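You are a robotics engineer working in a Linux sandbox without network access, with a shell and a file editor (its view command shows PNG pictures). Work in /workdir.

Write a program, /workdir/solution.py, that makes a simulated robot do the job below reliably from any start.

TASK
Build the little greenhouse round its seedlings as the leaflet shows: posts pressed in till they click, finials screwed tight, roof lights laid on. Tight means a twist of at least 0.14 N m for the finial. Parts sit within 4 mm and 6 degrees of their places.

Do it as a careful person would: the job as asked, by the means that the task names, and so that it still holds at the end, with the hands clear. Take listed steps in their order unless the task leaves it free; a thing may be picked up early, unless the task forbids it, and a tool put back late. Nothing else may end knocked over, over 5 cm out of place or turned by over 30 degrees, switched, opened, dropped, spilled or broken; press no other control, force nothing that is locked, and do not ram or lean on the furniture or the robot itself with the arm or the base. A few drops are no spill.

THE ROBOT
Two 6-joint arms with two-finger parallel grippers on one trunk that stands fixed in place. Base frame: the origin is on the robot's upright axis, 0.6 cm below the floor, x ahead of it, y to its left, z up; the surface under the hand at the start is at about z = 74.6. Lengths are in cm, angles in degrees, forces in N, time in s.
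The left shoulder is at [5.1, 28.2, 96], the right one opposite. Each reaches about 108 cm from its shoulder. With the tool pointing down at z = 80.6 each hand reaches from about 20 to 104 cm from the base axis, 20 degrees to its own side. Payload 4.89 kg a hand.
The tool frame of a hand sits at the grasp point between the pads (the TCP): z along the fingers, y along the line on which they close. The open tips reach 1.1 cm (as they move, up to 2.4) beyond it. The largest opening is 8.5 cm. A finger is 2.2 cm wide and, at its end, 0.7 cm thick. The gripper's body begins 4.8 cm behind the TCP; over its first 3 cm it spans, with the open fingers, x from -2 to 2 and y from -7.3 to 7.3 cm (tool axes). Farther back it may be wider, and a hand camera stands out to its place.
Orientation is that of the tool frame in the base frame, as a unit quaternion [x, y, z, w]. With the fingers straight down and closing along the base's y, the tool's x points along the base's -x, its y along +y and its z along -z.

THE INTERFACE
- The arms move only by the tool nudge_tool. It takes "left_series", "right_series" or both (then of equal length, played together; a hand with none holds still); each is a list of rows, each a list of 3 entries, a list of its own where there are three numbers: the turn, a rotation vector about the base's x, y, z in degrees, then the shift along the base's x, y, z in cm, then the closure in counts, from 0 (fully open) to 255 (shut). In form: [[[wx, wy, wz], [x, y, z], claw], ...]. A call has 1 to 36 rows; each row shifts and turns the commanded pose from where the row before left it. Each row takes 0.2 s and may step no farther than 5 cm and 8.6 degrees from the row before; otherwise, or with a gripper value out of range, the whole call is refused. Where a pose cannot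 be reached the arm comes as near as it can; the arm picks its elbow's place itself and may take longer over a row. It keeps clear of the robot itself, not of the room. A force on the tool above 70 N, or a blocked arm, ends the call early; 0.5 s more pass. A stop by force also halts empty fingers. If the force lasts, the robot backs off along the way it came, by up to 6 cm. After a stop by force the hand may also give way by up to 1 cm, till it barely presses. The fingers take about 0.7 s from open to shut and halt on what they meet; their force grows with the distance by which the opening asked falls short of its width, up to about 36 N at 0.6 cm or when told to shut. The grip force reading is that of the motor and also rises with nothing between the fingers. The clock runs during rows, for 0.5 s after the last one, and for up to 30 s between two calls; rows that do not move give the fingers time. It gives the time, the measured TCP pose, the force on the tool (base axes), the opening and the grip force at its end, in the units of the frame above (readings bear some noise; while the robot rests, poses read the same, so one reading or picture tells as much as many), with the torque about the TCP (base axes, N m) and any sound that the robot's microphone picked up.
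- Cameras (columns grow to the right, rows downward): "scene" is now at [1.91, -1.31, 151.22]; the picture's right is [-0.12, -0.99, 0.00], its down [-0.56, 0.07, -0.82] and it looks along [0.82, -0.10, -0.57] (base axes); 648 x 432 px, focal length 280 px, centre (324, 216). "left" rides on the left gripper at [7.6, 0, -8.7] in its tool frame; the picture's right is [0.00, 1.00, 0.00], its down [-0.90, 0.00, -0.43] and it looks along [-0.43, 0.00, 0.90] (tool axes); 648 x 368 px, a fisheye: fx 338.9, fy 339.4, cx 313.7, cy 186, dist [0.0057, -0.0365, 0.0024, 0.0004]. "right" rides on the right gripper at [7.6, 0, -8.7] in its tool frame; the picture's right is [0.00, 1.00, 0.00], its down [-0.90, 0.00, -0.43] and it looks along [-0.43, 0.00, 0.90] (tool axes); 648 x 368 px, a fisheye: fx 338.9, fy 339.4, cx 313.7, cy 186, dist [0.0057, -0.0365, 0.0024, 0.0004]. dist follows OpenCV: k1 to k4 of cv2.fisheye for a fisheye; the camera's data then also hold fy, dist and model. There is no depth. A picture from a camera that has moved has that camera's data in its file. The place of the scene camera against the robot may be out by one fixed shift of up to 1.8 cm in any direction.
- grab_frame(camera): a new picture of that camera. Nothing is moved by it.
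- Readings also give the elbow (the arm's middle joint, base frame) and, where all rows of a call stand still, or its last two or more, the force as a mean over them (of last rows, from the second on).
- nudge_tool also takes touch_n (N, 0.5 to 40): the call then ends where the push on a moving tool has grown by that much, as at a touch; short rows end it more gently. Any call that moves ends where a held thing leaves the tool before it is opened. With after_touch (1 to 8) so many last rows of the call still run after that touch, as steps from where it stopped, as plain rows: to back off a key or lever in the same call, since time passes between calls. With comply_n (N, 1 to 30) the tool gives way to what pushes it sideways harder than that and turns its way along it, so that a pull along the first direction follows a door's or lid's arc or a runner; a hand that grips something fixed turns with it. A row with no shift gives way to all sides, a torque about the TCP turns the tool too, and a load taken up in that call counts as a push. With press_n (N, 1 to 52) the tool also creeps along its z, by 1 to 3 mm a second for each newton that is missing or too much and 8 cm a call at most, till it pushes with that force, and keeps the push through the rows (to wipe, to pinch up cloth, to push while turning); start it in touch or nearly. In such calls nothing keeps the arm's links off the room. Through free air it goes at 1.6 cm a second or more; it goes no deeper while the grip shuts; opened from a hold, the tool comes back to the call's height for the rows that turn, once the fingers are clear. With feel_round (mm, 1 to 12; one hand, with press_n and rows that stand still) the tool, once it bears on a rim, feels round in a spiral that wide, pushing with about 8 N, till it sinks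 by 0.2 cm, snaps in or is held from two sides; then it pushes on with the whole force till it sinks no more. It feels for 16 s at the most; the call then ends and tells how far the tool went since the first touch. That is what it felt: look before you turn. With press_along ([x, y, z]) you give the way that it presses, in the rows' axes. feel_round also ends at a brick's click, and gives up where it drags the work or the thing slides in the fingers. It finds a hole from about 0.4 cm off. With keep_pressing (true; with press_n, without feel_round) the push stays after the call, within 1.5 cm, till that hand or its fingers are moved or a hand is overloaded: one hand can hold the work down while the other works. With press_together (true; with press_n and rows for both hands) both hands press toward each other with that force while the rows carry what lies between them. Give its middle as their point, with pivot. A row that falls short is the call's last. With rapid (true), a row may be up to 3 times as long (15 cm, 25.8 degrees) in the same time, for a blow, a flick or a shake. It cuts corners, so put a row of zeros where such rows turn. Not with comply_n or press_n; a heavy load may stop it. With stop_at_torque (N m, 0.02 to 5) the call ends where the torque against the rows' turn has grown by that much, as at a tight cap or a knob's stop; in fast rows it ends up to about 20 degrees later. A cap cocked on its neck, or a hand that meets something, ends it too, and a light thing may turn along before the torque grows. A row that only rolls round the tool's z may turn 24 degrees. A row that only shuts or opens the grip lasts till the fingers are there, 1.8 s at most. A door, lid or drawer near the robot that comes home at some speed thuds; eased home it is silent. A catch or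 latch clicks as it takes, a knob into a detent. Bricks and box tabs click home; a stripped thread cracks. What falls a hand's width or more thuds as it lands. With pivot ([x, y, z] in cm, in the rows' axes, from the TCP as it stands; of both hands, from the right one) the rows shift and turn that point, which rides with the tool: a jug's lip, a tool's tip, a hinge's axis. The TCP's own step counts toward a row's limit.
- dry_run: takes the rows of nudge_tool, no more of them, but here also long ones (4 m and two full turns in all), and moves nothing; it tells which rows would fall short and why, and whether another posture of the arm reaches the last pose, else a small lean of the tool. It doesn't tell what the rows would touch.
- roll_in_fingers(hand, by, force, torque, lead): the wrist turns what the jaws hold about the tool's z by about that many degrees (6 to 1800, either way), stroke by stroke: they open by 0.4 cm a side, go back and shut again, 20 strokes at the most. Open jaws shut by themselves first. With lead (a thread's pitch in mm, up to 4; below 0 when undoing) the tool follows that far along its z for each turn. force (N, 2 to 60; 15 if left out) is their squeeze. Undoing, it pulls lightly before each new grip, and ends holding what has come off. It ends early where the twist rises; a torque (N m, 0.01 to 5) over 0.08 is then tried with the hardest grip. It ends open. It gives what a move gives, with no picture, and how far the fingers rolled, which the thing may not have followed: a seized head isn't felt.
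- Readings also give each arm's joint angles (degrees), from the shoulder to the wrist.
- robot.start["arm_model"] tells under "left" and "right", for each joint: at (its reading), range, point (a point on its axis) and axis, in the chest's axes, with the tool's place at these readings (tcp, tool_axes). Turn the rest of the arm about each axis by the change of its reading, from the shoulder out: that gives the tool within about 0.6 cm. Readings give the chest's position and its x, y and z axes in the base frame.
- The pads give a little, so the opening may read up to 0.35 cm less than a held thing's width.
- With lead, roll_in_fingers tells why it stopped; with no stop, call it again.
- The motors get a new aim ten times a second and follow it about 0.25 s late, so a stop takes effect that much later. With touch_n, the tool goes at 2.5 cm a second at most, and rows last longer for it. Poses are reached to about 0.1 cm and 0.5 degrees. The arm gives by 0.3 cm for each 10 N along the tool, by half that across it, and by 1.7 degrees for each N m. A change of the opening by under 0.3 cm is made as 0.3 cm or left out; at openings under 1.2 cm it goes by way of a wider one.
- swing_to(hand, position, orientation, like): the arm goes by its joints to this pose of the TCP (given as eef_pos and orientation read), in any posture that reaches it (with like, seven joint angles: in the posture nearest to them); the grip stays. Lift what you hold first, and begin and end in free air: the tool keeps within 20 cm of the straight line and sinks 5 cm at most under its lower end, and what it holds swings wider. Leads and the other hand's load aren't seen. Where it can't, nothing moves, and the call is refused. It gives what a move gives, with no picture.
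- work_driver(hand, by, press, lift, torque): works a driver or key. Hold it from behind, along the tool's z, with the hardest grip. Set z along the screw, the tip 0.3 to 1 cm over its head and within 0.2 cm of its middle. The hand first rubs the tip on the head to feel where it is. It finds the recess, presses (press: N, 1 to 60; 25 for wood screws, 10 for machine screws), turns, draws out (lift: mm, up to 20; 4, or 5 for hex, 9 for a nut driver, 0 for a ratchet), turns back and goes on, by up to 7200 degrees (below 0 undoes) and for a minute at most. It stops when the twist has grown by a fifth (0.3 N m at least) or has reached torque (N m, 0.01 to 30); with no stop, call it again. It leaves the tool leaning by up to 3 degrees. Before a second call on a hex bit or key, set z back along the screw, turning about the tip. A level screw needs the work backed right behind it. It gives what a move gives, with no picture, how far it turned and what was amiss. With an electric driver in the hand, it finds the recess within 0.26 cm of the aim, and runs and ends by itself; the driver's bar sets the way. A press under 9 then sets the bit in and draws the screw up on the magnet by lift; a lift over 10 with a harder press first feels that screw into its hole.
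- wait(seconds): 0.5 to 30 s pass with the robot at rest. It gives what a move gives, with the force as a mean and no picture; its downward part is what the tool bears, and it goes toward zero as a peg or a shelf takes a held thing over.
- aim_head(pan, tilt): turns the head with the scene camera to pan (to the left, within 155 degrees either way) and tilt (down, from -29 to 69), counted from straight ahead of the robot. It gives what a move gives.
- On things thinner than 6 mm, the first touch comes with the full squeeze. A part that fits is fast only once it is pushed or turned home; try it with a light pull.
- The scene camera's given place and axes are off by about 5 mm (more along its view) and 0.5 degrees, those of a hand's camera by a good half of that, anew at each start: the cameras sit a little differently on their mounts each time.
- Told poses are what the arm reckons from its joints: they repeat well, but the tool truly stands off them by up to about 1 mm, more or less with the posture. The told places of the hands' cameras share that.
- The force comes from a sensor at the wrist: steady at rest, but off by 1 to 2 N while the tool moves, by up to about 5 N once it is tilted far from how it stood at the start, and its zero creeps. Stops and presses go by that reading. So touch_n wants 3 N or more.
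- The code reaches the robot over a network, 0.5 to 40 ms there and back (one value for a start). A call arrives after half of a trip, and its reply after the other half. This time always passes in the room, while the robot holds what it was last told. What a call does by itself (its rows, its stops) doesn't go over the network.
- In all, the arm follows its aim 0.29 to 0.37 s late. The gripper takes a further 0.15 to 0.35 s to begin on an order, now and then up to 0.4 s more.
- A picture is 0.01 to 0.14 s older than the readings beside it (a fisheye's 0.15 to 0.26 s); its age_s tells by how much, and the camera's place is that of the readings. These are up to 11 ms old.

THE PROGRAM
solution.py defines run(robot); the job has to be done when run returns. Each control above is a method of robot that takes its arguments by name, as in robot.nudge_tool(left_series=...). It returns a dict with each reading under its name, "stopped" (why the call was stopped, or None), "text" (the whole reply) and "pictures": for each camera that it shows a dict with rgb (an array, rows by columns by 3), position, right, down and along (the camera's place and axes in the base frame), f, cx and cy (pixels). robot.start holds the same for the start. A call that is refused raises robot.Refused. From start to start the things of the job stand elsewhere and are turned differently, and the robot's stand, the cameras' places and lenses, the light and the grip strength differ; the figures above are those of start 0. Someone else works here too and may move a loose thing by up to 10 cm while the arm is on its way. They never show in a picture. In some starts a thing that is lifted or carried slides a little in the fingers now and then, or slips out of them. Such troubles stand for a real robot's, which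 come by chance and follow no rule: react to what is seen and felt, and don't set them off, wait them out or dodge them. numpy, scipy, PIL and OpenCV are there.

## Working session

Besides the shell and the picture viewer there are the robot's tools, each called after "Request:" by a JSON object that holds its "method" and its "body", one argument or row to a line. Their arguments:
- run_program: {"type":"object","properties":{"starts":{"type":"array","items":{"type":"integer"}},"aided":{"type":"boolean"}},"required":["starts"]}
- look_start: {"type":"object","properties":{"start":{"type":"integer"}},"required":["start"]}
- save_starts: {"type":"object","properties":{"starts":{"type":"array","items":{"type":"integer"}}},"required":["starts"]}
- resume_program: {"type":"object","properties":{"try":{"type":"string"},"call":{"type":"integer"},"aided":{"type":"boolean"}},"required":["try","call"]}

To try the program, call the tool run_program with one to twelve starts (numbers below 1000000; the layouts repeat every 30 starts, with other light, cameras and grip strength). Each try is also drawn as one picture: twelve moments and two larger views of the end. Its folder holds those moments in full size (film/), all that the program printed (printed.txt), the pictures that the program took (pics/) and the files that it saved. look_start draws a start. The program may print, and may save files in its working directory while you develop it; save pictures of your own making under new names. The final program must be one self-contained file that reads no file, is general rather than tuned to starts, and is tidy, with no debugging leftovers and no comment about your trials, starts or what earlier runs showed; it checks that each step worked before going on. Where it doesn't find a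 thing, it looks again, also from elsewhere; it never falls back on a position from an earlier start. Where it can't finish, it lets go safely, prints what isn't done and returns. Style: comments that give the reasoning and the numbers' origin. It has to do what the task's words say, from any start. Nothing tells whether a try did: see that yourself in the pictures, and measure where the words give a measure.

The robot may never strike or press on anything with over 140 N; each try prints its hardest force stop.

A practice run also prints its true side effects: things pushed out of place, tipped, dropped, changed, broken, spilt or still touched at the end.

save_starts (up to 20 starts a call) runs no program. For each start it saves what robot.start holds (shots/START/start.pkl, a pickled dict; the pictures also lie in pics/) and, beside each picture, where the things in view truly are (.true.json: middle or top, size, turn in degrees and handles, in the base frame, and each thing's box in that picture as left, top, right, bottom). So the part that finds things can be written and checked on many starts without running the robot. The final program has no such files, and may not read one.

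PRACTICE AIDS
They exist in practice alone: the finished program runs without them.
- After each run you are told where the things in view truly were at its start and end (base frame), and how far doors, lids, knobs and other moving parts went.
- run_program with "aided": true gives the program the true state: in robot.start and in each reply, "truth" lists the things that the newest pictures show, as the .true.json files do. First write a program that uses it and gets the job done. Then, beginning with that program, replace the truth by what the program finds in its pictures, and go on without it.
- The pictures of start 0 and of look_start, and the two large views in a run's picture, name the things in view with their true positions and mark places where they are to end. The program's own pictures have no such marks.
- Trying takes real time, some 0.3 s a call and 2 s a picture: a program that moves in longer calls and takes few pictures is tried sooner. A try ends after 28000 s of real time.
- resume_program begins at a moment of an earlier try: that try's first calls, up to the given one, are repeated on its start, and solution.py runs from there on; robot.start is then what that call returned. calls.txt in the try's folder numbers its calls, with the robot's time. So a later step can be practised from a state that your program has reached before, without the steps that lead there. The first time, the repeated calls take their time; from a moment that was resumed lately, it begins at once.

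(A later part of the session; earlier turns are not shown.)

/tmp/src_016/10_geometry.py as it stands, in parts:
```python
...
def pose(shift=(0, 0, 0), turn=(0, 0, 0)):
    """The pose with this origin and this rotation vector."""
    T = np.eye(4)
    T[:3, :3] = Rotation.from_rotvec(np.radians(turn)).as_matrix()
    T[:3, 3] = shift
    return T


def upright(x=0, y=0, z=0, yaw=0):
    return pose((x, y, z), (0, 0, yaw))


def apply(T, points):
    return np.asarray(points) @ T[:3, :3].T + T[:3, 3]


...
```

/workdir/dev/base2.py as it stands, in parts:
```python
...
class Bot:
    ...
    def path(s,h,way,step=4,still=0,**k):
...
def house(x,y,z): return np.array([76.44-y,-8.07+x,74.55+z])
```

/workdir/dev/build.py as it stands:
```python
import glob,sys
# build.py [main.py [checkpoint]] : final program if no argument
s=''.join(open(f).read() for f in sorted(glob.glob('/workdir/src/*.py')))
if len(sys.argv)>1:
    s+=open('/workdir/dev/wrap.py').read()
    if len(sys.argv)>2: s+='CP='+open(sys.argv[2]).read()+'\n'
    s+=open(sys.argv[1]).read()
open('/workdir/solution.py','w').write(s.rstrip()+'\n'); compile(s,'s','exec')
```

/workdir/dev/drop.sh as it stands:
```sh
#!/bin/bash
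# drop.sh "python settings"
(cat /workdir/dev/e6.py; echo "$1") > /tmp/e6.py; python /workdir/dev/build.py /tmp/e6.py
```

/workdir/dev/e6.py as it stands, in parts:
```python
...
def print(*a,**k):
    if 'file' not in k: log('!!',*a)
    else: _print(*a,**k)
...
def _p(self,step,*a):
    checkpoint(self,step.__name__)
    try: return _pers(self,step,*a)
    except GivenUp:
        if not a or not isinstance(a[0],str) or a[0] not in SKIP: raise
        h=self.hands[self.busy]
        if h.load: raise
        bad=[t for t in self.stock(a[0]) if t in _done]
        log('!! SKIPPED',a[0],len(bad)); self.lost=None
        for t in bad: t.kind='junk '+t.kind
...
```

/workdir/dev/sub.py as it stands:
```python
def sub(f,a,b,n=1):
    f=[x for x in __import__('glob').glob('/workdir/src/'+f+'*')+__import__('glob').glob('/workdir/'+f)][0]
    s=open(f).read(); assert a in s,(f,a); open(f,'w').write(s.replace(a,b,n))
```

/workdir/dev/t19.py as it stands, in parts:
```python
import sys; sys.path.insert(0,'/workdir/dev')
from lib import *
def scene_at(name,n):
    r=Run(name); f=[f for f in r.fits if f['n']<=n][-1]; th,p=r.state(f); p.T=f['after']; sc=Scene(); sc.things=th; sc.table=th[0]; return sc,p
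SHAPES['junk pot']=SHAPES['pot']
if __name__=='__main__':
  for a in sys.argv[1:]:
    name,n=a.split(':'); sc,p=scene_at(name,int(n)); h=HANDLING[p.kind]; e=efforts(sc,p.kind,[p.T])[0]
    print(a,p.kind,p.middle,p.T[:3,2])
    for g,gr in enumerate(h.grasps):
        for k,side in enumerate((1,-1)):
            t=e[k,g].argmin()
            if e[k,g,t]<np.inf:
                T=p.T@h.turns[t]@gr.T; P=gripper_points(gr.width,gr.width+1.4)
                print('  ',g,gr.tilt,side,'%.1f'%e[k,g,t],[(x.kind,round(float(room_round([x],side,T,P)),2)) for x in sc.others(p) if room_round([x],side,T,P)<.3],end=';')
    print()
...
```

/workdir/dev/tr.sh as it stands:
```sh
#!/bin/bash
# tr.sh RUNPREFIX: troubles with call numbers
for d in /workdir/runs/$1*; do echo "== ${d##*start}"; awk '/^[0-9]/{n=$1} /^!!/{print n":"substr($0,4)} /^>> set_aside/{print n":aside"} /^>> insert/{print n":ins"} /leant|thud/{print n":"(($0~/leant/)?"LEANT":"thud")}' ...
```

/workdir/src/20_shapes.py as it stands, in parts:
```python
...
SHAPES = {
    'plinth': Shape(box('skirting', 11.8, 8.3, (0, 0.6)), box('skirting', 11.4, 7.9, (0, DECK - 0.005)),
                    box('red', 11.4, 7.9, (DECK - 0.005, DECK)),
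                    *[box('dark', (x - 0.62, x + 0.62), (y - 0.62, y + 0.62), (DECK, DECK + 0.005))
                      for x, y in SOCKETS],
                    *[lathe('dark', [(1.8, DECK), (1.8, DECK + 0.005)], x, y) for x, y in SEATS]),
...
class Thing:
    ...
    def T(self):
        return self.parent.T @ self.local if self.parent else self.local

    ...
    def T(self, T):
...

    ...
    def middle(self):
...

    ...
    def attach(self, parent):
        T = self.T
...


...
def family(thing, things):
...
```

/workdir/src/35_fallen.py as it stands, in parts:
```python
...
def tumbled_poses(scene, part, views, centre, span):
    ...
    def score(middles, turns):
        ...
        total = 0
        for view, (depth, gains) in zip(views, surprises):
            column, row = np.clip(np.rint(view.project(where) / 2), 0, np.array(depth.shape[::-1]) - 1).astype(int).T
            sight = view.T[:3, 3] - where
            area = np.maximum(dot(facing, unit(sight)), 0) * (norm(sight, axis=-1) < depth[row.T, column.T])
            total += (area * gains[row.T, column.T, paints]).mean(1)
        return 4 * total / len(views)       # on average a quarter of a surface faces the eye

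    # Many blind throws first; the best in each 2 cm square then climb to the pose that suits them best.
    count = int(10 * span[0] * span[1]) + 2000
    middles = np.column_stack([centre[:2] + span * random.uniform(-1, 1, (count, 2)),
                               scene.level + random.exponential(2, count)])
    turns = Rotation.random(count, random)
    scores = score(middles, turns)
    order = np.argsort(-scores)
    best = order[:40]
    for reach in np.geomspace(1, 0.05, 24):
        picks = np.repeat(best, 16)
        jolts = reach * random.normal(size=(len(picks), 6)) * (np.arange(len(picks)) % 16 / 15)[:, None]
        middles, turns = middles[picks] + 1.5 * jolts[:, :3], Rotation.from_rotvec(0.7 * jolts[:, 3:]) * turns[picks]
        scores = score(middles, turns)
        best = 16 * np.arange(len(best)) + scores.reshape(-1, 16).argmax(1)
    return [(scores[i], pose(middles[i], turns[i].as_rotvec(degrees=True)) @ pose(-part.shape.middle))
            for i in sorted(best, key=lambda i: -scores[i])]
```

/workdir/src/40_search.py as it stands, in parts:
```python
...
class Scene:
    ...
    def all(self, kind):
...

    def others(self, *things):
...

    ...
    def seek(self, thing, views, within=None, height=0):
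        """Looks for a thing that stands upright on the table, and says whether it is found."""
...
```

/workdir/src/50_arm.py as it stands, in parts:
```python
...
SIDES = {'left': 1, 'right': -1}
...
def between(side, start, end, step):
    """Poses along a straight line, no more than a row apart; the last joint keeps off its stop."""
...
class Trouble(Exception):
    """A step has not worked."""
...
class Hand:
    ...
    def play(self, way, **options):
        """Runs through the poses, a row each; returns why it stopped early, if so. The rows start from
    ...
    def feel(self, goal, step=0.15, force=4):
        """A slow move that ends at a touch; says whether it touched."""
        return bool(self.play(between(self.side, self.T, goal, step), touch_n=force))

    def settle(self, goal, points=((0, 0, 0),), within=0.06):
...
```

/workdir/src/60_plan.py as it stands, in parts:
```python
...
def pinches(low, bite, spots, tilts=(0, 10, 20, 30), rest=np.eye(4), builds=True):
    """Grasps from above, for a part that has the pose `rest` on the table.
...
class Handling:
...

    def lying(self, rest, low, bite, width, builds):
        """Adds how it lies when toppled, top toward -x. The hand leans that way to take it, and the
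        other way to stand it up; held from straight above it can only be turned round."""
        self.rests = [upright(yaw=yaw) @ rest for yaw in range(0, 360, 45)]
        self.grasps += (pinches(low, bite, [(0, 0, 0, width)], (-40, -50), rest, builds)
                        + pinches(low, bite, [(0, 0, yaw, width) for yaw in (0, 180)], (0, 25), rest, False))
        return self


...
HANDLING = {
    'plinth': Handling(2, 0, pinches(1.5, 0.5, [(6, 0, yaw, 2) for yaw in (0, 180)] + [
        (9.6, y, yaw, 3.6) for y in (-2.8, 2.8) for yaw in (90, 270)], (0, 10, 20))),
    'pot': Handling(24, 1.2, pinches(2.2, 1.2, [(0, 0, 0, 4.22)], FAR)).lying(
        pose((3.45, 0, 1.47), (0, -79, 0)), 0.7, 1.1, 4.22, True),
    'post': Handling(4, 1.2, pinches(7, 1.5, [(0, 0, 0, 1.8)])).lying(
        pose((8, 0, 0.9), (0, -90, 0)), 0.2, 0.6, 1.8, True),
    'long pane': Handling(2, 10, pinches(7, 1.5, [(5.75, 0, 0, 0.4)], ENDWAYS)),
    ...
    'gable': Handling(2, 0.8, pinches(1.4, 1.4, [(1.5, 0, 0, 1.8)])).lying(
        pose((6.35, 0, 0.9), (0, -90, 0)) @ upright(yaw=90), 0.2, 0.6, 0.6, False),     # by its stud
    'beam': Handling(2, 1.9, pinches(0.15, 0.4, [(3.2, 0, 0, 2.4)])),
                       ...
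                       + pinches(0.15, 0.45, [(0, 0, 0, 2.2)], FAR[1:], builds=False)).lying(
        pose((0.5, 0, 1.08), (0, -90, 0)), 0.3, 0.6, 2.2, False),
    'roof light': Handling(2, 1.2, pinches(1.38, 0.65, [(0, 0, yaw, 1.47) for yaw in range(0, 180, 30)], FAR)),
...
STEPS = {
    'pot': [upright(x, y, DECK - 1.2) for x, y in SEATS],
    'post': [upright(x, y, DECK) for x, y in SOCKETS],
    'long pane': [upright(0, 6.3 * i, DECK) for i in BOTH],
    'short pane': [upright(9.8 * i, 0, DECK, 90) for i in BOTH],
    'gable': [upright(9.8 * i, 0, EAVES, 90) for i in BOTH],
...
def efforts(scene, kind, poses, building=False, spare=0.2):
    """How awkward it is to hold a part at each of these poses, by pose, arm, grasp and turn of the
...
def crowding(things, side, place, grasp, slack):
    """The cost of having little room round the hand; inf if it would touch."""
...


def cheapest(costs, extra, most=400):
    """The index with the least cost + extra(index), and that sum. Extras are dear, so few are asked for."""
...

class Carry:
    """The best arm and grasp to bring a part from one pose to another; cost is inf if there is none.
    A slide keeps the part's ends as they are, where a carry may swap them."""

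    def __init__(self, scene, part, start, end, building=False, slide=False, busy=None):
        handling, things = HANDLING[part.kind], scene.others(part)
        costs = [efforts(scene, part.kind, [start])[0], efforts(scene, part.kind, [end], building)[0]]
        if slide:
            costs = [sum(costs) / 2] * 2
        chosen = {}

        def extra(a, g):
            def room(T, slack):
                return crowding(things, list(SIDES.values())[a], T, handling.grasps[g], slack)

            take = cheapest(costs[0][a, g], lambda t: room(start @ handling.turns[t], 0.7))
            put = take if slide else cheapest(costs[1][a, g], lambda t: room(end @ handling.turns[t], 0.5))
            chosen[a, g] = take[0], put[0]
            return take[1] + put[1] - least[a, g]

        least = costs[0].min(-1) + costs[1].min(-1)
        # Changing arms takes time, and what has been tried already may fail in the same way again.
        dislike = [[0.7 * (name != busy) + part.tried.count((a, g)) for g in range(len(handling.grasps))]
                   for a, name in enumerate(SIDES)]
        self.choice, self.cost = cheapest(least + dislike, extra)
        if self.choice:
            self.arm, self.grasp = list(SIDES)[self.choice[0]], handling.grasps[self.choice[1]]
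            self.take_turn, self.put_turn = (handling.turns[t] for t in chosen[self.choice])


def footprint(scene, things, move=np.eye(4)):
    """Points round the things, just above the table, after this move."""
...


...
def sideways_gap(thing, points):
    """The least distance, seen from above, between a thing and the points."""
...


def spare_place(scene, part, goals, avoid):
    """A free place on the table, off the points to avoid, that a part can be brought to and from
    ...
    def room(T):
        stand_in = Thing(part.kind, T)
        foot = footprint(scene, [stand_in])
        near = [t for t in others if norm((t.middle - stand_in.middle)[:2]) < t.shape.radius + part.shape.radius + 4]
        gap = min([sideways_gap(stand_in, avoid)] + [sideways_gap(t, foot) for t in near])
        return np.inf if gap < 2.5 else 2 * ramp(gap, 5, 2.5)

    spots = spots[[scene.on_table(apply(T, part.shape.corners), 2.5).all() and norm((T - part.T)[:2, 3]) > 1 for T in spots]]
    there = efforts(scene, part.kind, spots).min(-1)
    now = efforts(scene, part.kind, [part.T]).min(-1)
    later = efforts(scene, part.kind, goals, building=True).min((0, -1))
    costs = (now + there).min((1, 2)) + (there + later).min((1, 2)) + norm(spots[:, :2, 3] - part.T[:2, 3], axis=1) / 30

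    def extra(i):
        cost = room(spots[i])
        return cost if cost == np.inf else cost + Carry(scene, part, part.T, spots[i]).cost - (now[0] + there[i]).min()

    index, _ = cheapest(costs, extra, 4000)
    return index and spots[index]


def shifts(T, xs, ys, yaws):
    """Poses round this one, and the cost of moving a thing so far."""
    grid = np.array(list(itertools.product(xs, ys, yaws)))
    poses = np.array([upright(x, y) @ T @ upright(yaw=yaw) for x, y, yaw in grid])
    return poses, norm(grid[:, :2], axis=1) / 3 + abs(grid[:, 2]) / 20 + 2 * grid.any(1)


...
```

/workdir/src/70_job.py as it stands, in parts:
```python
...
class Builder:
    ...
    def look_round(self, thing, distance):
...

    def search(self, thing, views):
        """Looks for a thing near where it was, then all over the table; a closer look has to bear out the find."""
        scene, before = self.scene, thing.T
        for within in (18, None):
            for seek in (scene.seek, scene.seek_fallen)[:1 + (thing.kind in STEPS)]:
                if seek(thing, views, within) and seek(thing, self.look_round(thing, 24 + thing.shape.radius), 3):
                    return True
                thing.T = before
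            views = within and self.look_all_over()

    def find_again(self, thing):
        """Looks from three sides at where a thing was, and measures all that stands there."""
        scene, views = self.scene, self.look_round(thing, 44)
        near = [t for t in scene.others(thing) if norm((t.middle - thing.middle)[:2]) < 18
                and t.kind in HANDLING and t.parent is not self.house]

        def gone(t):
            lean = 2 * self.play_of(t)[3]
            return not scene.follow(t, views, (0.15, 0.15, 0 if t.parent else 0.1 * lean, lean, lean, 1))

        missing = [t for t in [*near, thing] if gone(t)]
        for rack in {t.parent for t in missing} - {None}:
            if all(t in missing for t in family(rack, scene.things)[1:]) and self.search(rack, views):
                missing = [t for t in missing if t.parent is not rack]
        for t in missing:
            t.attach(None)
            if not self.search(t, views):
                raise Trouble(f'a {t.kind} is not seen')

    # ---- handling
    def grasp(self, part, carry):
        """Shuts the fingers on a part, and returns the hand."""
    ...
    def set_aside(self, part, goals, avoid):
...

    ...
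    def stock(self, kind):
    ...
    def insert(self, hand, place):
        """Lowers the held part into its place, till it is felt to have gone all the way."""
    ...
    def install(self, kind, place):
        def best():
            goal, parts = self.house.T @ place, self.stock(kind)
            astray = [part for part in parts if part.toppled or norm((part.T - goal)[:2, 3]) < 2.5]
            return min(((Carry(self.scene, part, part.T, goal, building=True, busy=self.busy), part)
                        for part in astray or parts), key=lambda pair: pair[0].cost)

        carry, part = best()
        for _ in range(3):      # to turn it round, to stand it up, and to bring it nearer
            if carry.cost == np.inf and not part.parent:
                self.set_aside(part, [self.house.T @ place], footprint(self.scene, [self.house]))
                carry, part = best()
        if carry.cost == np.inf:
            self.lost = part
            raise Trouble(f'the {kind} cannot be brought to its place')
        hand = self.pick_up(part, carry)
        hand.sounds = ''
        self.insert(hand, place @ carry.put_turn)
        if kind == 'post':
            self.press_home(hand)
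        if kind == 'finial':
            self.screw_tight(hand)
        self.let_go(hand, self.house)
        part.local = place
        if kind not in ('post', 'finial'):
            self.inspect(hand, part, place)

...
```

```bash
cd /workdir && cp -r src /tmp/src_017 && cat > /tmp/p.py <<'EOF'
import sys; sys.path.insert(0,'/workdir/dev')
from sub import sub
sub('50','''        return bool(self.play(between(self.side, self.T, goal, step), touch_n=force))
''','''        stopped = self.play(between(self.side, self.T, goal, step), touch_n=force)
        if 'blocked' in str(stopped):
            raise Trouble(stopped)
        return bool(stopped)
''')
sub('60','''    def lying(self, rest, low, bite, width, builds):
        """Adds how it lies when toppled, top toward -x. The hand leans that way to take it, and the
        other way to stand it up; held from straight above it can only be turned round."""
        self.rests = [upright(yaw=yaw) @ rest for yaw in range(0, 360, 45)]
        self.grasps += (pinches(low, bite, [(0, 0, 0, width)], (-40, -50), rest, builds)
                        + pinches(low, bite, [(0, 0, yaw, width) for yaw in (0, 180)], (0, 25), rest, False))
        return self
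''','''    def lying(self, rest, lows, width, builds):
        """Adds how it lies when toppled, top toward -x. The hand leans that way to take it, and the
        other way to stand it up; held otherwise, it can only be laid down elsewhere."""
        self.rests = [upright(yaw=yaw) @ rest for yaw in range(0, 360, 45)]
        self.grasps += pinches(lows[0], 0.55, [(0, 0, 0, width)], (-40, -50), rest, builds)
        for low in lows:
            self.grasps += pinches(low, 0.55, [(0, 0, yaw, width) for yaw in (0, 180)], (0, 20, 40), rest, False)
        return self
''')
sub('60','''pose((3.45, 0, 1.47), (0, -79, 0)), 0.7, 1.1, 4.22, True),''','''pose((3.45, 0, 1.47), (0, -79, 0)), (1.4, 2.55), 4.22, True),     # 2.55 clears the plinth''')
sub('60','''pose((8, 0, 0.9), (0, -90, 0)), 0.2, 0.6, 1.8, True),''','''pose((8, 0, 0.9), (0, -90, 0)), (0.2,), 1.8, True),''')
sub('60','''@ upright(yaw=90), 0.2, 0.6, 0.6, False),''','''@ upright(yaw=90), (0.2,), 0.6, False),''')
sub('60','''pose((0.5, 0, 1.08), (0, -90, 0)), 0.3, 0.6, 2.2, False),''','''pose((0.5, 0, 1.08), (0, -90, 0)), (0.3,), 2.2, False),''')
sub('60','''class Carry:
''','''def best_turn(scene, part, T, costs, a, g, slack=0.7):
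    """Which turn of a part at T suits arm a and grasp g best, given the efforts, and at what cost."""
    handling, things, side = HANDLING[part.kind], scene.others(part), list(SIDES.values())[a]
    return cheapest(costs[a, g], lambda t: crowding(things, side, T @ handling.turns[t], handling.grasps[g], slack))


class Carry:
''')
sub('60','''        handling, things = HANDLING[part.kind], scene.others(part)
        costs = [''','''        handling = HANDLING[part.kind]
        costs = [''')
sub('60','''            def room(T, slack):
                return crowding(things, list(SIDES.values())[a], T, handling.grasps[g], slack)

            take = cheapest(costs[0][a, g], lambda t: room(start @ handling.turns[t], 0.7))
            put = take if slide else cheapest(costs[1][a, g], lambda t: room(end @ handling.turns[t], 0.5))
''','''            take = best_turn(scene, part, start, costs[0], a, g)
            put = take if slide else best_turn(scene, part, end, costs[1], a, g, 0.5)
''')
sub('60','''    now = efforts(scene, part.kind, [part.T]).min(-1)
    later = efforts(scene, part.kind, goals, building=True).min((0, -1))
    costs = (now + there).min((1, 2)) + (there + later).min((1, 2)) + norm(spots[:, :2, 3] - part.T[:2, 3], axis=1) / 30
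''','''    here = efforts(scene, part.kind, [part.T])[0]
    now = np.reshape([best_turn(scene, part, part.T, here, a, g)[1] for a, g in np.ndindex(there[0].shape)], (2, -1))
    later = (there + efforts(scene, part.kind, goals, building=True).min((0, -1))).min((1, 2))
    if part.toppled:    # it may have to be stood up on the table before it can go on
        later = np.minimum(later, 20 + there[:, :, [grasp.tilt <= -40 for grasp in handling.grasps]].min((1, 2)))
    costs = (now + there).min((1, 2)) + later + norm(spots[:, :2, 3] - part.T[:2, 3], axis=1) / 30
''')
sub('60','(now[0] + there[i]).min()','(now + there[i]).min()')
sub('60','''def shifts(T''','''def first_to_move(scene, part):
    """The part itself, unless a loose neighbour leaves no room to take it."""
    foot = footprint(scene, [part])
    near = [t for t in scene.others(part) if t.kind in STEPS and not t.parent and sideways_gap(t, foot) < 5]
    near.sort(key=lambda t: sideways_gap(t, foot))
    return next((t for t in [part, *near] if Carry(scene, t, t.T, t.T).cost < np.inf), part)


def bed_down(scene, part):
    """A part that is measured as nearly standing or lying on the table does so exactly."""
    handling, up = HANDLING[part.kind], part.T[2, :3]
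    rest = max((T @ turn for T in [np.eye(4), *handling.rests[:1]] for turn in handling.turns), key=lambda T: T[2, :3] @ up)
    height = scene.level + apply(rest, part.shape.middle)[2]
    if rest[2, :3] @ up > np.cos(np.radians(40 / part.shape.radius + 4)) and abs(part.middle[2] - height) < 0.5:
        turn = Rotation.align_vectors([(0, 0, 1)], [part.T[:3, :3] @ rest[2, :3]])[0].as_rotvec(degrees=True)
        part.T = pose((*part.middle[:2], height), turn) @ pose(-part.middle) @ part.T


def shifts(T''')
sub('70','''                if seek(thing, views, within) and seek(thing, self.look_round(thing, 24 + thing.shape.radius), 3):
                    return True''','''                if seek(thing, views, within) and seek(thing, self.look_round(thing, 24 + thing.shape.radius), 3):
                    if thing.kind in STEPS:
                        bed_down(scene, thing)
                    return True''')
sub('70','''        missing = [t for t in [*near, thing] if gone(t)]
        for rack in {t.parent for t in missing} - {None}:
            if all(t in missing for t in family(rack, scene.things)[1:]) and self.search(rack, views):
                missing = [t for t in missing if t.parent is not rack]
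        for t in missing:
            t.attach(None)
            if not self.search(t, views):
                raise Trouble(f'a {t.kind} is not seen')
''','''        missing, rack = [t for t in [*near, thing] if gone(t)], thing.parent
        for other in missing:
            if other is not thing and not other.parent:
                scene.seek(other, views, 12)    # it may only be hidden, and will be looked for in its turn
        if thing not in missing or rack and set(family(rack, scene.things)[1:]) <= set(missing) and self.search(rack, views):
            return
        thing.attach(None)
        if not self.search(thing, views):
            thing.attach(rack)
            raise Trouble(f'a {thing.kind} is not seen')
''')
sub('70','''        for _ in range(3):      # to turn it round, to stand it up, and to bring it nearer
            if carry.cost == np.inf and not part.parent:
                self.set_aside(part, [self.house.T @ place], footprint(self.scene, [self.house]))
                carry, part = best()
''','''        for _ in range(4):      # to make room round it, to turn it, to stand it up, and to bring it nearer
            if carry.cost == np.inf and not part.parent:
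                first = first_to_move(self.scene, part)
                goals = self.house.T @ np.array([place] if first is part else STEPS[first.kind])
                self.set_aside(first, goals, footprint(self.scene, [self.house]))
                carry, part = best()
''')
sub('35','''    # Many blind throws first; the best in each 2 cm square then climb to the pose that suits them best.''','''    # Many blind throws first; the best of them then climb to the pose that suits them best.''')
sub('35','''    scores = score(middles, turns)
    order = np.argsort(-scores)
    best = order[:40]
''','''    best = np.argsort(-score(middles, turns))[:40]
''')
sub('dev/e6.py','''bad=[t for t in self.stock(a[0]) if t in _done]''','''bad=[t for t in self.stock(a[0]) if t in _done]; bad=([t for t in bad if t is self.lost] or [t for t in bad if t.toppled] or bad)[:1]''')
EOF
python /tmp/p.py; dev/tr.sh 017 | cut -c1-1500; python -c "import scipy; print(scipy.__version__)"
```

```text
== 1
38:FOUND plinth [79.0 6.3 1.0] tilt 0 err [-0.1 -0.1 -0.0] true 0|47:DROP pot|57:FOUND pot [69.3 -21.9 3.0] tilt 0 err [0. -0.0 -0.0] true 0|66:ins|67:DROP pot|83:FOUND pot [79.6 -14.9 2.1] tilt 82 err [0.0 -0.0 0.0] true 78|83:aside|83:pot cannot be brought within reach|89:FOUND pot [79.6 -15. 2.0] tilt 82 err [0.0 -0.1 -0.1] true 78|89:aside|89:pot cannot be brought within reach|95:FOUND pot [79.5 -14.9 2.1] tilt 86 err [-0.0 -0.0 0.0] true 78|95:aside|95:pot cannot be brought within reach|101:FOUND pot [79.5 -14.9 2.2] tilt 86 err [-0.0 -0.0 0.0] true 78|101:aside|101:pot cannot be brought within reach; giving up|101:SKIPPED pot 2|109:ins|110:DROP pot|137:FOUND pot [81.1 -12.9 3.0] tilt 0 err [4.2 -1.7 0.8] true 78|137:a finial is not seen|167:FOUND pot [81.1 -12.9 3.0] tilt 0 err [4.2 -1.7 0.8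] true 78|167:a finial is not seen|203:FOUND pot [81.1 -12.9 3.0] tilt 0 err [4.2 -1.7 0.8] true 78|203:a finial is not seen|227:FOUND pot [81.1 -12.9 3.0] tilt 0 err [4.2 -1.7 0.8] true 78|227:a finial is not seen|251:FOUND pot [81.1 -12.9 3.0] tilt 0 err [4.2 -1.7 0.8] true 78|251:a finial is not seen; giving up|251:SKIPPED pot 1|260:ins|261:DROP pot|277:FOUND pot [69.0 -12.4 1.9] tilt 82 err [0.1 -0.0 -0.1] true 78|277:aside|277:pot cannot be brought within reach|300:FOUND pot [68.8 -12.2 1.9 ] tilt 84 err [-0.0 0.1 -0.2] true 78|300:a finial is not seen|324:FOUND pot [68.7 -12.3 2.0] tilt 84 err [-0.1 0.0 -0.1 ] true 78|324:a finial is not seen|354:FOUND pot [68.7 -12.3 2.0] tilt
== 14
26:plinth is not where it was|38:FOUND plinth [88.8 2.8 1.2 ] tilt 0 err [-0.0 -0.0 -0.1] true 0|54:FOUND plinth [77.2 7. 1.1] tilt 0 err [-0.1 -0.1 -0.1] true 0|62:ins|63:thud|63:DROP pot|79:FOUND pot [75.7 -9.0 2.2 ] tilt 78 err [-0.1 0.0 -0.0] true 78|79:aside|79:pot cannot be brought within reach|85:FOUND pot [75.6 -9.0 2.2] tilt 78 err [-0.2 0.0 -0.0] true 78|85:aside|85:pot cannot be brought within reach|91:FOUND pot [75.6 -9. 2.2] tilt 78 err [-0.3 0.1 0.0] true 78|91:aside|91:pot cannot be brought within reach|97:FOUND pot [75.5 -9. 2.2 ] tilt 79 err [-0.3 0.1 -0.0] true 78|97:aside|97:pot cannot be brought within reach|103:FOUND pot [75.5 -8.9 2.1 ] tilt 79 err [-0.3 0.1 -0.1] true 78|103:aside|103:pot cannot be brought within reach; giving up|103:SKIPPED pot 1|113:DROP pot|123:FOUND pot [68.0 -28.4 3.0] tilt 0 err [-0.0 -0.0 -0.2 ] true 0|131:ins|132:thud|132:DROP pot|148:FOUND pot [73.7 -27.4 2.1] tilt 81 err [-0.0 0.0 -0.0] true 78|148:aside|148:pot cannot be brought within reach|154:FOUND pot [73.6 -27.5 1.9] tilt 83 err [-0.1 -0.0 -0.2] true 78|154:aside|154:pot cannot be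 brought within reach|160:FOUND pot [73.6 -27.5 1.9] tilt 83 err [-0.1 0. -0.3 ] true 78|160:aside|160:pot cannot be brought within reach|166:FOUND pot [73.6 -27.4 2.0] tilt 84 err [-0.1 0.0 -0.2 ] true 78|166:aside|166:pot cannot be brought within reach; giving up|166:SKIPPED pot 2|168:pot is not where it was|174:FOUND pot [74.7 -14.7 3.0] tilt 0 err [0.1 -0.1 -0.2 ] true 0|182:ins|183:DROP pot
== 5
31:DROP pot|41:FOUND pot [66.0 -22.7 3.0] tilt 0 err [0.0 -0.1 -0.0] true 0|50:ins|63:pot is not where it was|75:FOUND pot [79.8 -31.2 3.0] tilt 0 err [0.0 -0.0 -0.0] true 0|84:DROP pot|94:FOUND pot [79.6 -31.2 3.0] tilt 0 err [-0.0 -0.0 -0.0] true 0|102:ins|121:ins|122:DROP pot|138:FOUND pot [80.9 -35.6 2.1] tilt 84 err [0.2 -0.0 -0.0] true 78|138:aside|138:pot cannot be brought within reach|144:FOUND pot [80.9 -35.7 2.2] tilt 85 err [0.2 -0.1 0.0] true 78|144:aside|144:pot cannot be brought within reach|150:FOUND pot [80.8 -35.7 2.2] tilt 85 err [0.1 -0.1 0.1] true 78|150:aside|150:pot cannot be brought within reach|156:FOUND pot [80.9 -35.7 2.1] tilt 87 err [0.2 -0.1 0.0] true 78|156:aside|156:pot cannot be brought within reach|162:FOUND pot [80.9 -35.7 2.0] tilt 88 err [0.2 -0.1 -0.0] true 78|162:aside|162:pot cannot be brought within reach; giving up|162:SKIPPED pot 2|170:ins|171:thud|171:DROP pot|187:FOUND pot [93.5 -26.1 1.9] tilt 82 err [0.0 0.0 -0.1] true 78|187:aside|187:pot cannot be brought within reach|193:FOUND pot [93.5 -26.2 1.9] tilt 84 err [0.0 0. -0.1] true 78|193:aside|193:pot cannot be brought within reach|199:FOUND pot [93.5 -26.1 2.0] tilt 84 err [-0. 0.0 -0.1 ] true 78|199:aside|199:pot cannot be brought within reach|205:FOUND pot [93.5 -26.1 2.0] tilt 84 err [0. 0.0 -0.1] true 78|205:aside|205:pot cannot be brought within reach|211:FOUND pot [93.5 -26.1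 2. ] tilt 85 err [0. 0.0 -0.1] true 78|211:aside|211:pot cannot be brought within reach; giving up|
== 9
30:ins|45:pot is not where it was|57:FOUND pot [63.1 -32.2 3.0] tilt 0 err [-0.0 -0.1 -0.1] true 0|67:ins|68:thud|68:DROP pot|84:FOUND pot [74.0 -20.9 3.0] tilt 0 err [-0.0 0. -0.1] true 0|94:DROP pot|104:FOUND pot [63.1 -32.0 3.0] tilt 0 err [-0.0 0.0 -0.1] true 0|112:ins|113:DROP pot|129:FOUND pot [83.1 -16.6 2.1 ] tilt 82 err [-0.0 0.0 -0.0] true 78|137:ins|157:ins|158:DROP pot|180:FOUND pot [73.7 -24.3 3.0] tilt 0 err [0.0 -0.0 -0.1] true 0|180:aside|180:pot cannot be brought within reach|186:FOUND pot [64.6 -25.7 1.9] tilt 84 err [0.0 -0.1 -0.2] true 78|186:aside|186:pot cannot be brought within reach|192:FOUND pot [64.6 -25.6 1.9] tilt 84 err [0.0 -0.0 -0.1] true 78|192:aside|192:pot cannot be brought within reach|198:FOUND pot [64.6 -25.6 1.9] tilt 84 err [0.0 -0.0 -0.1] true 78|198:aside|198:pot cannot be brought within reach|204:FOUND pot [64.6 -25.6 2.0] tilt 84 err [0.0 -0.0 -0.1] true 78|204:aside|204:pot cannot be brought within reach; giving up|204:SKIPPED pot 3|
1.16.1
```

```bash
cd /workdir && cat > dev/t20.py <<'EOF'
# t20.py run:n  : play the install loop on a recorded fallen state
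import sys; sys.path.insert(0,'/workdir/dev')
from lib import *
from t19 import scene_at
for k in list(SHAPES): SHAPES['junk '+k]=SHAPES[k]
for a in sys.argv[1:]:
    name,n=a.split(':'); sc,p=scene_at(name,int(n)); house=sc.things[1]; t0=time.time()
    for t in sc.things: t.kind=t.kind.replace('junk ','')
    bed_down(sc,p); goal=house.T@STEPS[p.kind][-1]
    print(a,p.kind,p.middle-(0,0,sc.level),p.T[:3,2],end=' :: ')
    for _ in range(5):
        c=Carry(sc,p,p.T,goal,building=True)
        if c.cost<np.inf: print('BUILD',c.arm,c.grasp.tilt,'%.1f'%c.cost,end=''); break
        f=first_to_move(sc,p); s=spare_place(sc,f,[goal] if f is p else house.T@np.array(STEPS[f.kind]),footprint(sc,[house]))
        if s is None: print('FAIL',f.kind,f is p,end=''); break
        c=Carry(sc,f,f.T,s); print('move',f.kind,'self' if f is p else 'other',c.choice[1],c.grasp.tilt,'to',s[:2,3].round(),'lying' if s[2,2]<.7 else 'up',end='; '); f.T=s
    print(' %.0fs'%(time.time()-t0))
EOF
python dev/t20.py 017_start1:83 017_start1:277 017_start14:79 017_start14:148 017_start5:138 017_start5:187 017_start9:129 017_start9:186
```

```text
017_start1:83 pot [ 79.643 -14.947   2.052] [ 0.327 -0.926  0.191] :: BUILD right -40 9.0 0s
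017_start1:277 pot [ 69.043 -12.4     2.052] [-0.681 -0.707  0.191] :: move pot self 14 0 to [ 65. -33.] lying; BUILD right 30 7.6 9s
017_start14:79 pot [75.759 -9.066  2.052] [ 0.915 -0.356  0.191] :: move pot other 0 0 to [ 70. -18.] up; BUILD right -40 8.9 2s
017_start14:148 pot [ 73.772 -27.462   2.052] [ 0.113 -0.975  0.191] :: move pot self 14 0 to [ 66. -38.] lying; BUILD right 30 7.6 13s
017_start5:138 pot [ 81.495 -34.115   2.052] [-0.376  0.907  0.191] :: BUILD right -40 10.6 0s
017_start5:187 pot [ 93.578 -26.162   2.052] [-0.219 -0.957  0.191] :: BUILD right -40 10.5 0s
017_start9:129 pot [ 83.153 -16.622   2.052] [-0.08  -0.978  0.191] :: BUILD right -40 8.6 0s
017_start9:186 pot [ 64.66  -25.673   2.052] [-0.98   0.061  0.191] :: move pot self 19 40 to [ 64. -22.] up; BUILD left 0 0.8 8s
```

```bash
cd /workdir && dev/drop.sh "SEED=1; LOW=.15; DROPS={'pot':.5,'post':.8}; SKIP=('pot','post'); ONLY=True"
```

```text
(no output)
```

Request:
{"method": "run_program", "body": {
  "starts": [1,5,9,14,3,12],
  "aided": true
}}

```text
start 1: the program ran to its end; ended at 734 s after 451 calls; force stops 0; side effects: none; picture: runs/018_start1/film.png
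truly, at the start (base frame, cm): greenhouse plinth middle [81.3, 4.5, 75.7], turned 79.0 degrees; potted seedling middle [74.7, -31.5, 77.6], turned 81.0 degrees; potted seedling middle [107.3, -26.4, 77.6], turned 137.0 degrees; potted seedling middle [66.3, -29.9, 77.6], turned -126.0 degrees; potted seedling middle [69.4, -21.8, 77.6], turned -159.0 degrees; potted seedling middle [78.9, -40.1, 77.6], turned 88.0 degrees; long pane middle [97.6, 33.7, 80.1], turned -84.0 degrees; short pane middle [88.6, 32.7, 80.1], turned -84.0 degrees; long pane middle [93.1, 33.2, 80.1], turned -84.0 degrees; short pane middle [84.2, 32.2, 80.1], turned -84.0 degrees; gable middle [89.1, 46.1, 77.8], turned -82.0 degrees; roof light middle [85.8, -27.7, 75.9], turned -88.0 degrees; gable middle [61.9, 9.2, 77.8], turned 10.0 degrees; roof light middle [94.5, -24.2, 75.9], turned -90.0 degrees; ridge beam middle [66.9, 0.2, 75.0], turned -88.0 degrees; corner post middle [74.1, 36.9, 81.1], turned -90.0 degrees
truly, at the end (base frame, cm): greenhouse plinth middle [79.4, 6.4, 75.7], turned 94.0 degrees; potted seedling middle [77.1, 0.2, 78.8], turned 77.0 degrees; potted seedling middle [76.2, 12.2, 78.8], turned -115.0 degrees; potted seedling middle [82.6, 0.5, 78.8], turned -150.0 degrees; potted seedling middle [79.4, 6.5, 78.8], turned -132.0 degrees; potted seedling middle [81.8, 12.6, 78.8], turned 135.0 degrees; long pane middle [97.6, 33.7, 80.1], turned -84.0 degrees; short pane middle [88.6, 32.7, 80.1], turned -84.0 degrees; long pane middle [93.1, 33.2, 80.1], turned -84.0 degrees; short pane middle [84.2, 32.2, 80.1], turned -84.0 degrees; gable middle [89.1, 46.1, 77.8], turned -82.0 degrees; roof light middle [85.8, -27.7, 75.9], turned -88.0 degrees; gable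 middle [68.0, -30.7, 77.8], turned -148.0 degrees; roof light middle [94.5, -24.3, 75.9], turned -90.0 degrees; ridge beam middle [69.6, -18.5, 75.0], turned 122.0 degrees; corner post middle [83.8, 22.6, 75.4], turned 107.0 degrees

start 5: the program ran to its end; ended at 808 s after 478 calls; force stops 0; side effects: none; picture: runs/018_start5/film.png
truly, at the start (base frame, cm): greenhouse plinth middle [78.4, -4.2, 74.7], turned -85.0 degrees; potted seedling middle [101.0, -37.9, 76.6], turned -168.0 degrees; potted seedling middle [94.6, -50.1, 76.6], turned 172.0 degrees; potted seedling middle [74.4, -32.7, 76.6], turned 115.0 degrees; potted seedling middle [74.2, -50.2, 76.6], turned -32.0 degrees; potted seedling middle [66.0, -22.6, 76.6], turned -147.0 degrees; long pane middle [94.7, 24.0, 79.0], turned -89.0 degrees; short pane middle [85.7, 23.9, 79.0], turned -89.0 degrees; long pane middle [90.2, 23.9, 79.0], turned -89.0 degrees; short pane middle [81.2, 23.9, 79.0], turned -89.0 degrees; gable middle [58.2, 33.4, 76.8], turned 8.0 degrees; roof light middle [87.6, -35.2, 74.9], turned -86.0 degrees; gable middle [66.6, 17.5, 76.8], turned -170.0 degrees; roof light middle [98.5, -17.0, 74.9], turned 91.0 degrees; ridge beam middle [63.9, -6.3, 74.0], turned -84.0 degrees; corner post middle [71.8, 33.7, 80.1], turned -85.0 degrees
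truly, at the end (base frame, cm): greenhouse plinth middle [78.4, -4.2, 74.7], turned -85.0 degrees; potted seedling middle [74.9, 1.6, 77.8], turned 108.0 degrees; potted seedling middle [80.7, 2.0, 77.8], turned -137.0 degrees; potted seedling middle [76.1, -10.5, 77.8], turned 92.0 degrees; potted seedling middle [81.7, -9.9, 77.8], turned 150.0 degrees; potted seedling middle [78.4, -4.2, 77.8], turned -127.0 degrees; long pane middle [94.7, 24.0, 79.0], turned -89.0 degrees; short pane middle [85.7, 23.9, 79.0], turned -89.0 degrees; long pane middle [90.2, 23.9, 79.0], turned -89.0 degrees; short pane middle [81.2, 23.9, 79.0], turned -89.0 degrees; gable middle [58.2, 33.4, 76.8], turned 8.0 degrees; roof light middle [88.0, -35.4, 74.9], turned -85.0 degrees; gable middle [66.6, 17.5, 76.8], turned -170.0 degrees; roof light middle [98.5, -17.0, 74.9], turned 91.0 degrees; ridge beam middle [71.3, -30.7, 74.0], turned -53.0 degrees; corner post middle [73.0, -14.5, 80.7], turned -85.0 degrees

start 9: the program ran to its end; ended at 921 s after 508 calls; force stops 0; side effects: none; picture: runs/018_start9/film.png
truly, at the start (base frame, cm): greenhouse plinth middle [81.5, 1.9, 75.5], turned -85.0 degrees; potted seedling middle [69.4, -38.1, 77.4], turned -20.0 degrees; potted seedling middle [63.9, -11.9, 77.4], turned -10.0 degrees; potted seedling middle [83.1, -16.4, 77.4], turned 90.0 degrees; potted seedling middle [61.3, -24.6, 77.4], turned -12.0 degrees; potted seedling middle [60.6, -42.2, 77.4], turned 157.0 degrees; long pane middle [98.4, 28.8, 79.8], turned -86.0 degrees; short pane middle [89.5, 28.2, 79.8], turned -86.0 degrees; long pane middle [94.0, 28.5, 79.8], turned -86.0 degrees; short pane middle [85.0, 27.9, 79.8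], turned -86.0 degrees; gable middle [72.0, 40.1, 77.5], turned -87.0 degrees; roof light middle [78.7, -34.7, 75.7], turned -99.0 degrees; gable middle [71.4, 26.5, 77.5], turned 0.0 degrees; roof light middle [97.9, -38.6, 75.7], turned -130.0 degrees; ridge beam middle [67.1, 3.6, 74.8], turned 77.0 degrees; corner post middle [77.6, 34.0, 80.9], turned -93.0 degrees
truly, at the end (base frame, cm): greenhouse plinth middle [81.5, 1.9, 75.5], turned -85.0 degrees; potted seedling middle [83.8, 8.0, 78.6], turned 30.0 degrees; potted seedling middle [84.8, -3.9, 78.6], turned -6.0 degrees; potted seedling middle [78.2, 7.7, 78.6], turned 78.0 degrees; potted seedling middle [81.5, 1.9, 78.6], turned 7.0 degrees; potted seedling middle [79.2, -4.3, 78.6], turned -170.0 degrees; long pane middle [98.4, 28.8, 79.8], turned -86.0 degrees; short pane middle [89.5, 28.2, 79.8], turned -86.0 degrees; long pane middle [94.0, 28.5, 79.8], turned -86.0 degrees; short pane middle [85.0, 27.9, 79.8], turned -86.0 degrees; gable middle [72.0, 40.1, 77.5], turned -87.0 degrees; roof light middle [78.7, -34.7, 75.7], turned -99.0 degrees; gable middle [71.4, 26.5, 77.5], turned 0.0 degrees; roof light middle [97.9, -38.6, 75.7], turned -130.0 degrees; ridge beam middle [67.1, 3.6, 74.8], turned 77.0 degrees; corner post middle [87.0, 12.2, 81.5], turned -175.0 degrees

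start 14: the program ran to its end; ended at 528 s after 320 calls; force stops 0; side effects: none; picture: runs/018_start14/film.png
truly, at the start (base frame, cm): greenhouse plinth middle [80.1, 5.1, 75.4], turned 110.0 degrees; potted seedling middle [74.6, -14.6, 77.3], turned -178.0 degrees; potted seedling middle [68.7, -19.7, 77.3], turned 10.0 degrees; potted seedling middle [68.0, -28.6, 77.3], turned -15.0 degrees; potted seedling middle [67.6, -43.2, 77.3], turned 177.0 degrees; potted seedling middle [92.8, -14.4, 77.3], turned -93.0 degrees; long pane middle [95.4, 33.1, 79.7], turned -88.0 degrees; short pane middle [86.4, 32.7, 79.7], turned -88.0 degrees; long pane middle [90.9, 32.9, 79.7], turned -88.0 degrees; short pane middle [81.9, 32.5, 79.7], turned -88.0 degrees; gable middle [60.8, 42.0, 77.5], turned -1.0 degrees; roof light middle [83.6, -23.6, 75.6], turned -82.0 degrees; gable middle [65.7, 30.9, 77.5], turned 7.0 degrees; roof light middle [95.3, -29.6, 75.6], turned 92.0 degrees; ridge beam middle [63.6, 4.6, 74.7], turned -78.0 degrees; corner post middle [74.9, 40.1, 80.8], turned -87.0 degrees
truly, at the end (base frame, cm): greenhouse plinth middle [78.0, 7.1, 75.4], turned 96.0 degrees; potted seedling middle [81.5, 1.4, 78.5], turned -172.0 degrees; potted seedling middle [78.1, 7.0, 78.5], turned 1.0 degrees; potted seedling middle [75.9, 0.8, 78.5], turned 8.0 degrees; potted seedling middle [80.1, 13.3, 78.5], turned -133.0 degrees; potted seedling middle [74.6, 12.8, 78.5], turned -117.0 degrees; long pane middle [95.4, 33.1, 79.7], turned -88.0 degrees; short pane middle [86.4, 32.7, 79.7], turned -88.0 degrees; long pane middle [90.9, 32.9, 79.7], turned -88.0 degrees; short pane middle [81.9, 32.5, 79.7], turned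 -88.0 degrees; gable middle [60.8, 42.0, 77.5], turned -1.0 degrees; roof light middle [83.6, -23.6, 75.6], turned -82.0 degrees; gable middle [76.1, 48.2, 77.5], turned -88.0 degrees; roof light middle [95.3, -29.6, 75.6], turned 92.0 degrees; ridge beam middle [63.6, 4.6, 74.7], turned -78.0 degrees; corner post middle [84.8, 21.8, 75.1], turned -64.0 degrees

start 3: the program ran to its end; ended at 622 s after 377 calls; force stops 0; side effects: none; picture: runs/018_start3/film.png
truly, at the start (base frame, cm): greenhouse plinth middle [77.7, -15.1, 75.5], turned -83.0 degrees; potted seedling middle [94.4, -25.8, 77.4], turned 56.0 degrees; potted seedling middle [59.4, -43.3, 77.4], turned 176.0 degrees; potted seedling middle [74.2, -42.1, 77.4], turned -11.0 degrees; potted seedling middle [69.8, -33.4, 77.4], turned -52.0 degrees; potted seedling middle [68.5, -55.9, 77.4], turned 167.0 degrees; long pane middle [94.3, 14.1, 79.9], turned -85.0 degrees; short pane middle [85.3, 13.2, 79.9], turned -85.0 degrees; long pane middle [89.8, 13.7, 79.9], turned -85.0 degrees; short pane middle [80.9, 12.8, 79.9], turned -85.0 degrees; gable middle [60.8, 14.6, 77.6], turned 6.0 degrees; roof light middle [82.6, -41.5, 75.7], turned -91.0 degrees; gable middle [67.2, 16.2, 77.6], turned -1.0 degrees; roof light middle [95.0, -45.5, 75.7], turned 87.0 degrees; ridge beam middle [63.0, -20.8, 74.8], turned 92.0 degrees; corner post middle [73.1, 19.9, 80.9], turned -89.0 degrees
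truly, at the end (base frame, cm): greenhouse plinth middle [69.9, -11.1, 75.5], turned -98.0 degrees; potted seedling middle [73.5, -5.7, 78.6], turned 77.0 degrees; potted seedling middle [69.9, -11.1, 78.6], turned -147.0 degrees; potted seedling middle [71.8, -17.5, 78.6], turned -35.0 degrees; potted seedling middle [68.1, -4.9, 78.6], turned 30.0 degrees; potted seedling middle [66.2, -16.7, 78.6], turned -140.0 degrees; long pane middle [94.3, 14.1, 79.9], turned -85.0 degrees; short pane middle [85.3, 13.2, 79.9], turned -85.0 degrees; long pane middle [89.8, 13.7, 79.9], turned -85.0 degrees; short pane middle [80.9, 12.8, 79.9], turned -85.0 degrees; gable middle [60.8, 14.6, 77.6], turned 6.0 degrees; roof light middle [82.6, -41.5, 75.7], turned -91.0 degrees; gable middle [67.2, 16.2, 77.6], turned -1.0 degrees; roof light middle [95.0, -45.5, 75.7], turned 87.0 degrees; ridge beam middle [71.8, -68.1, 74.8], turned -29.0 degrees; corner post middle [80.6, 0.2, 75.2], turned -52.0 degrees

start 12: the program ran to its end; ended at 922 s after 544 calls; force stops 0; side effects: gh post1 on the floor; picture: runs/018_start12/film.png
truly, at the start (base frame, cm): greenhouse plinth middle [82.0, 2.1, 75.7], turned -175.0 degrees; potted seedling middle [71.8, -25.6, 77.6], turned 34.0 degrees; potted seedling middle [93.5, -17.2, 77.6], turned -71.0 degrees; potted seedling middle [69.6, -50.0, 77.6], turned 75.0 degrees; potted seedling middle [80.8, -11.7, 77.6], turned 52.0 degrees; potted seedling middle [64.4, -23.6, 77.6], turned -10.0 degrees; long pane middle [96.8, 22.1, 80.0], turned -97.0 degrees; short pane middle [87.9, 23.2, 80.0], turned -97.0 degrees; long pane middle [92.4, 22.7, 80.0], turned -97.0 degrees; short pane middle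 [83.4, 23.8, 80.0], turned -97.0 degrees; gable middle [64.6, 14.9, 77.8], turned 4.0 degrees; roof light middle [83.8, -33.4, 75.9], turned -96.0 degrees; gable middle [69.1, 23.0, 77.8], turned 11.0 degrees; roof light middle [96.3, -33.3, 75.9], turned -99.0 degrees; ridge beam middle [66.7, -7.0, 75.0], turned -86.0 degrees; corner post middle [75.5, 34.9, 81.1], turned -88.0 degrees
truly, at the end (base frame, cm): greenhouse plinth middle [71.9, 2.1, 75.7], turned -175.0 degrees; potted seedling middle [66.1, -1.3, 78.8], turned 141.0 degrees; potted seedling middle [78.2, -0.3, 78.8], turned 121.0 degrees; potted seedling middle [65.6, 4.4, 78.8], turned -107.0 degrees; potted seedling middle [71.8, 2.0, 78.8], turned 178.0 degrees; potted seedling middle [77.6, 5.4, 78.8], turned 46.0 degrees; long pane middle [96.8, 22.1, 80.0], turned -97.0 degrees; short pane middle [87.9, 23.2, 80.0], turned -97.0 degrees; long pane middle [92.4, 22.7, 80.0], turned -97.0 degrees; short pane middle [83.4, 23.8, 80.0], turned -97.0 degrees; gable middle [60.9, 23.5, 77.8], turned 4.0 degrees; roof light middle [83.8, -33.4, 75.9], turned -96.0 degrees; gable middle [69.1, 23.0, 77.8], turned 11.0 degrees; roof light middle [96.3, -33.3, 75.9], turned -99.0 degrees; ridge beam middle [87.8, -54.9, 75.0], turned 154.0 degrees; corner post middle [80.2, 26.3, 75.7], turned 2.0 degrees
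```

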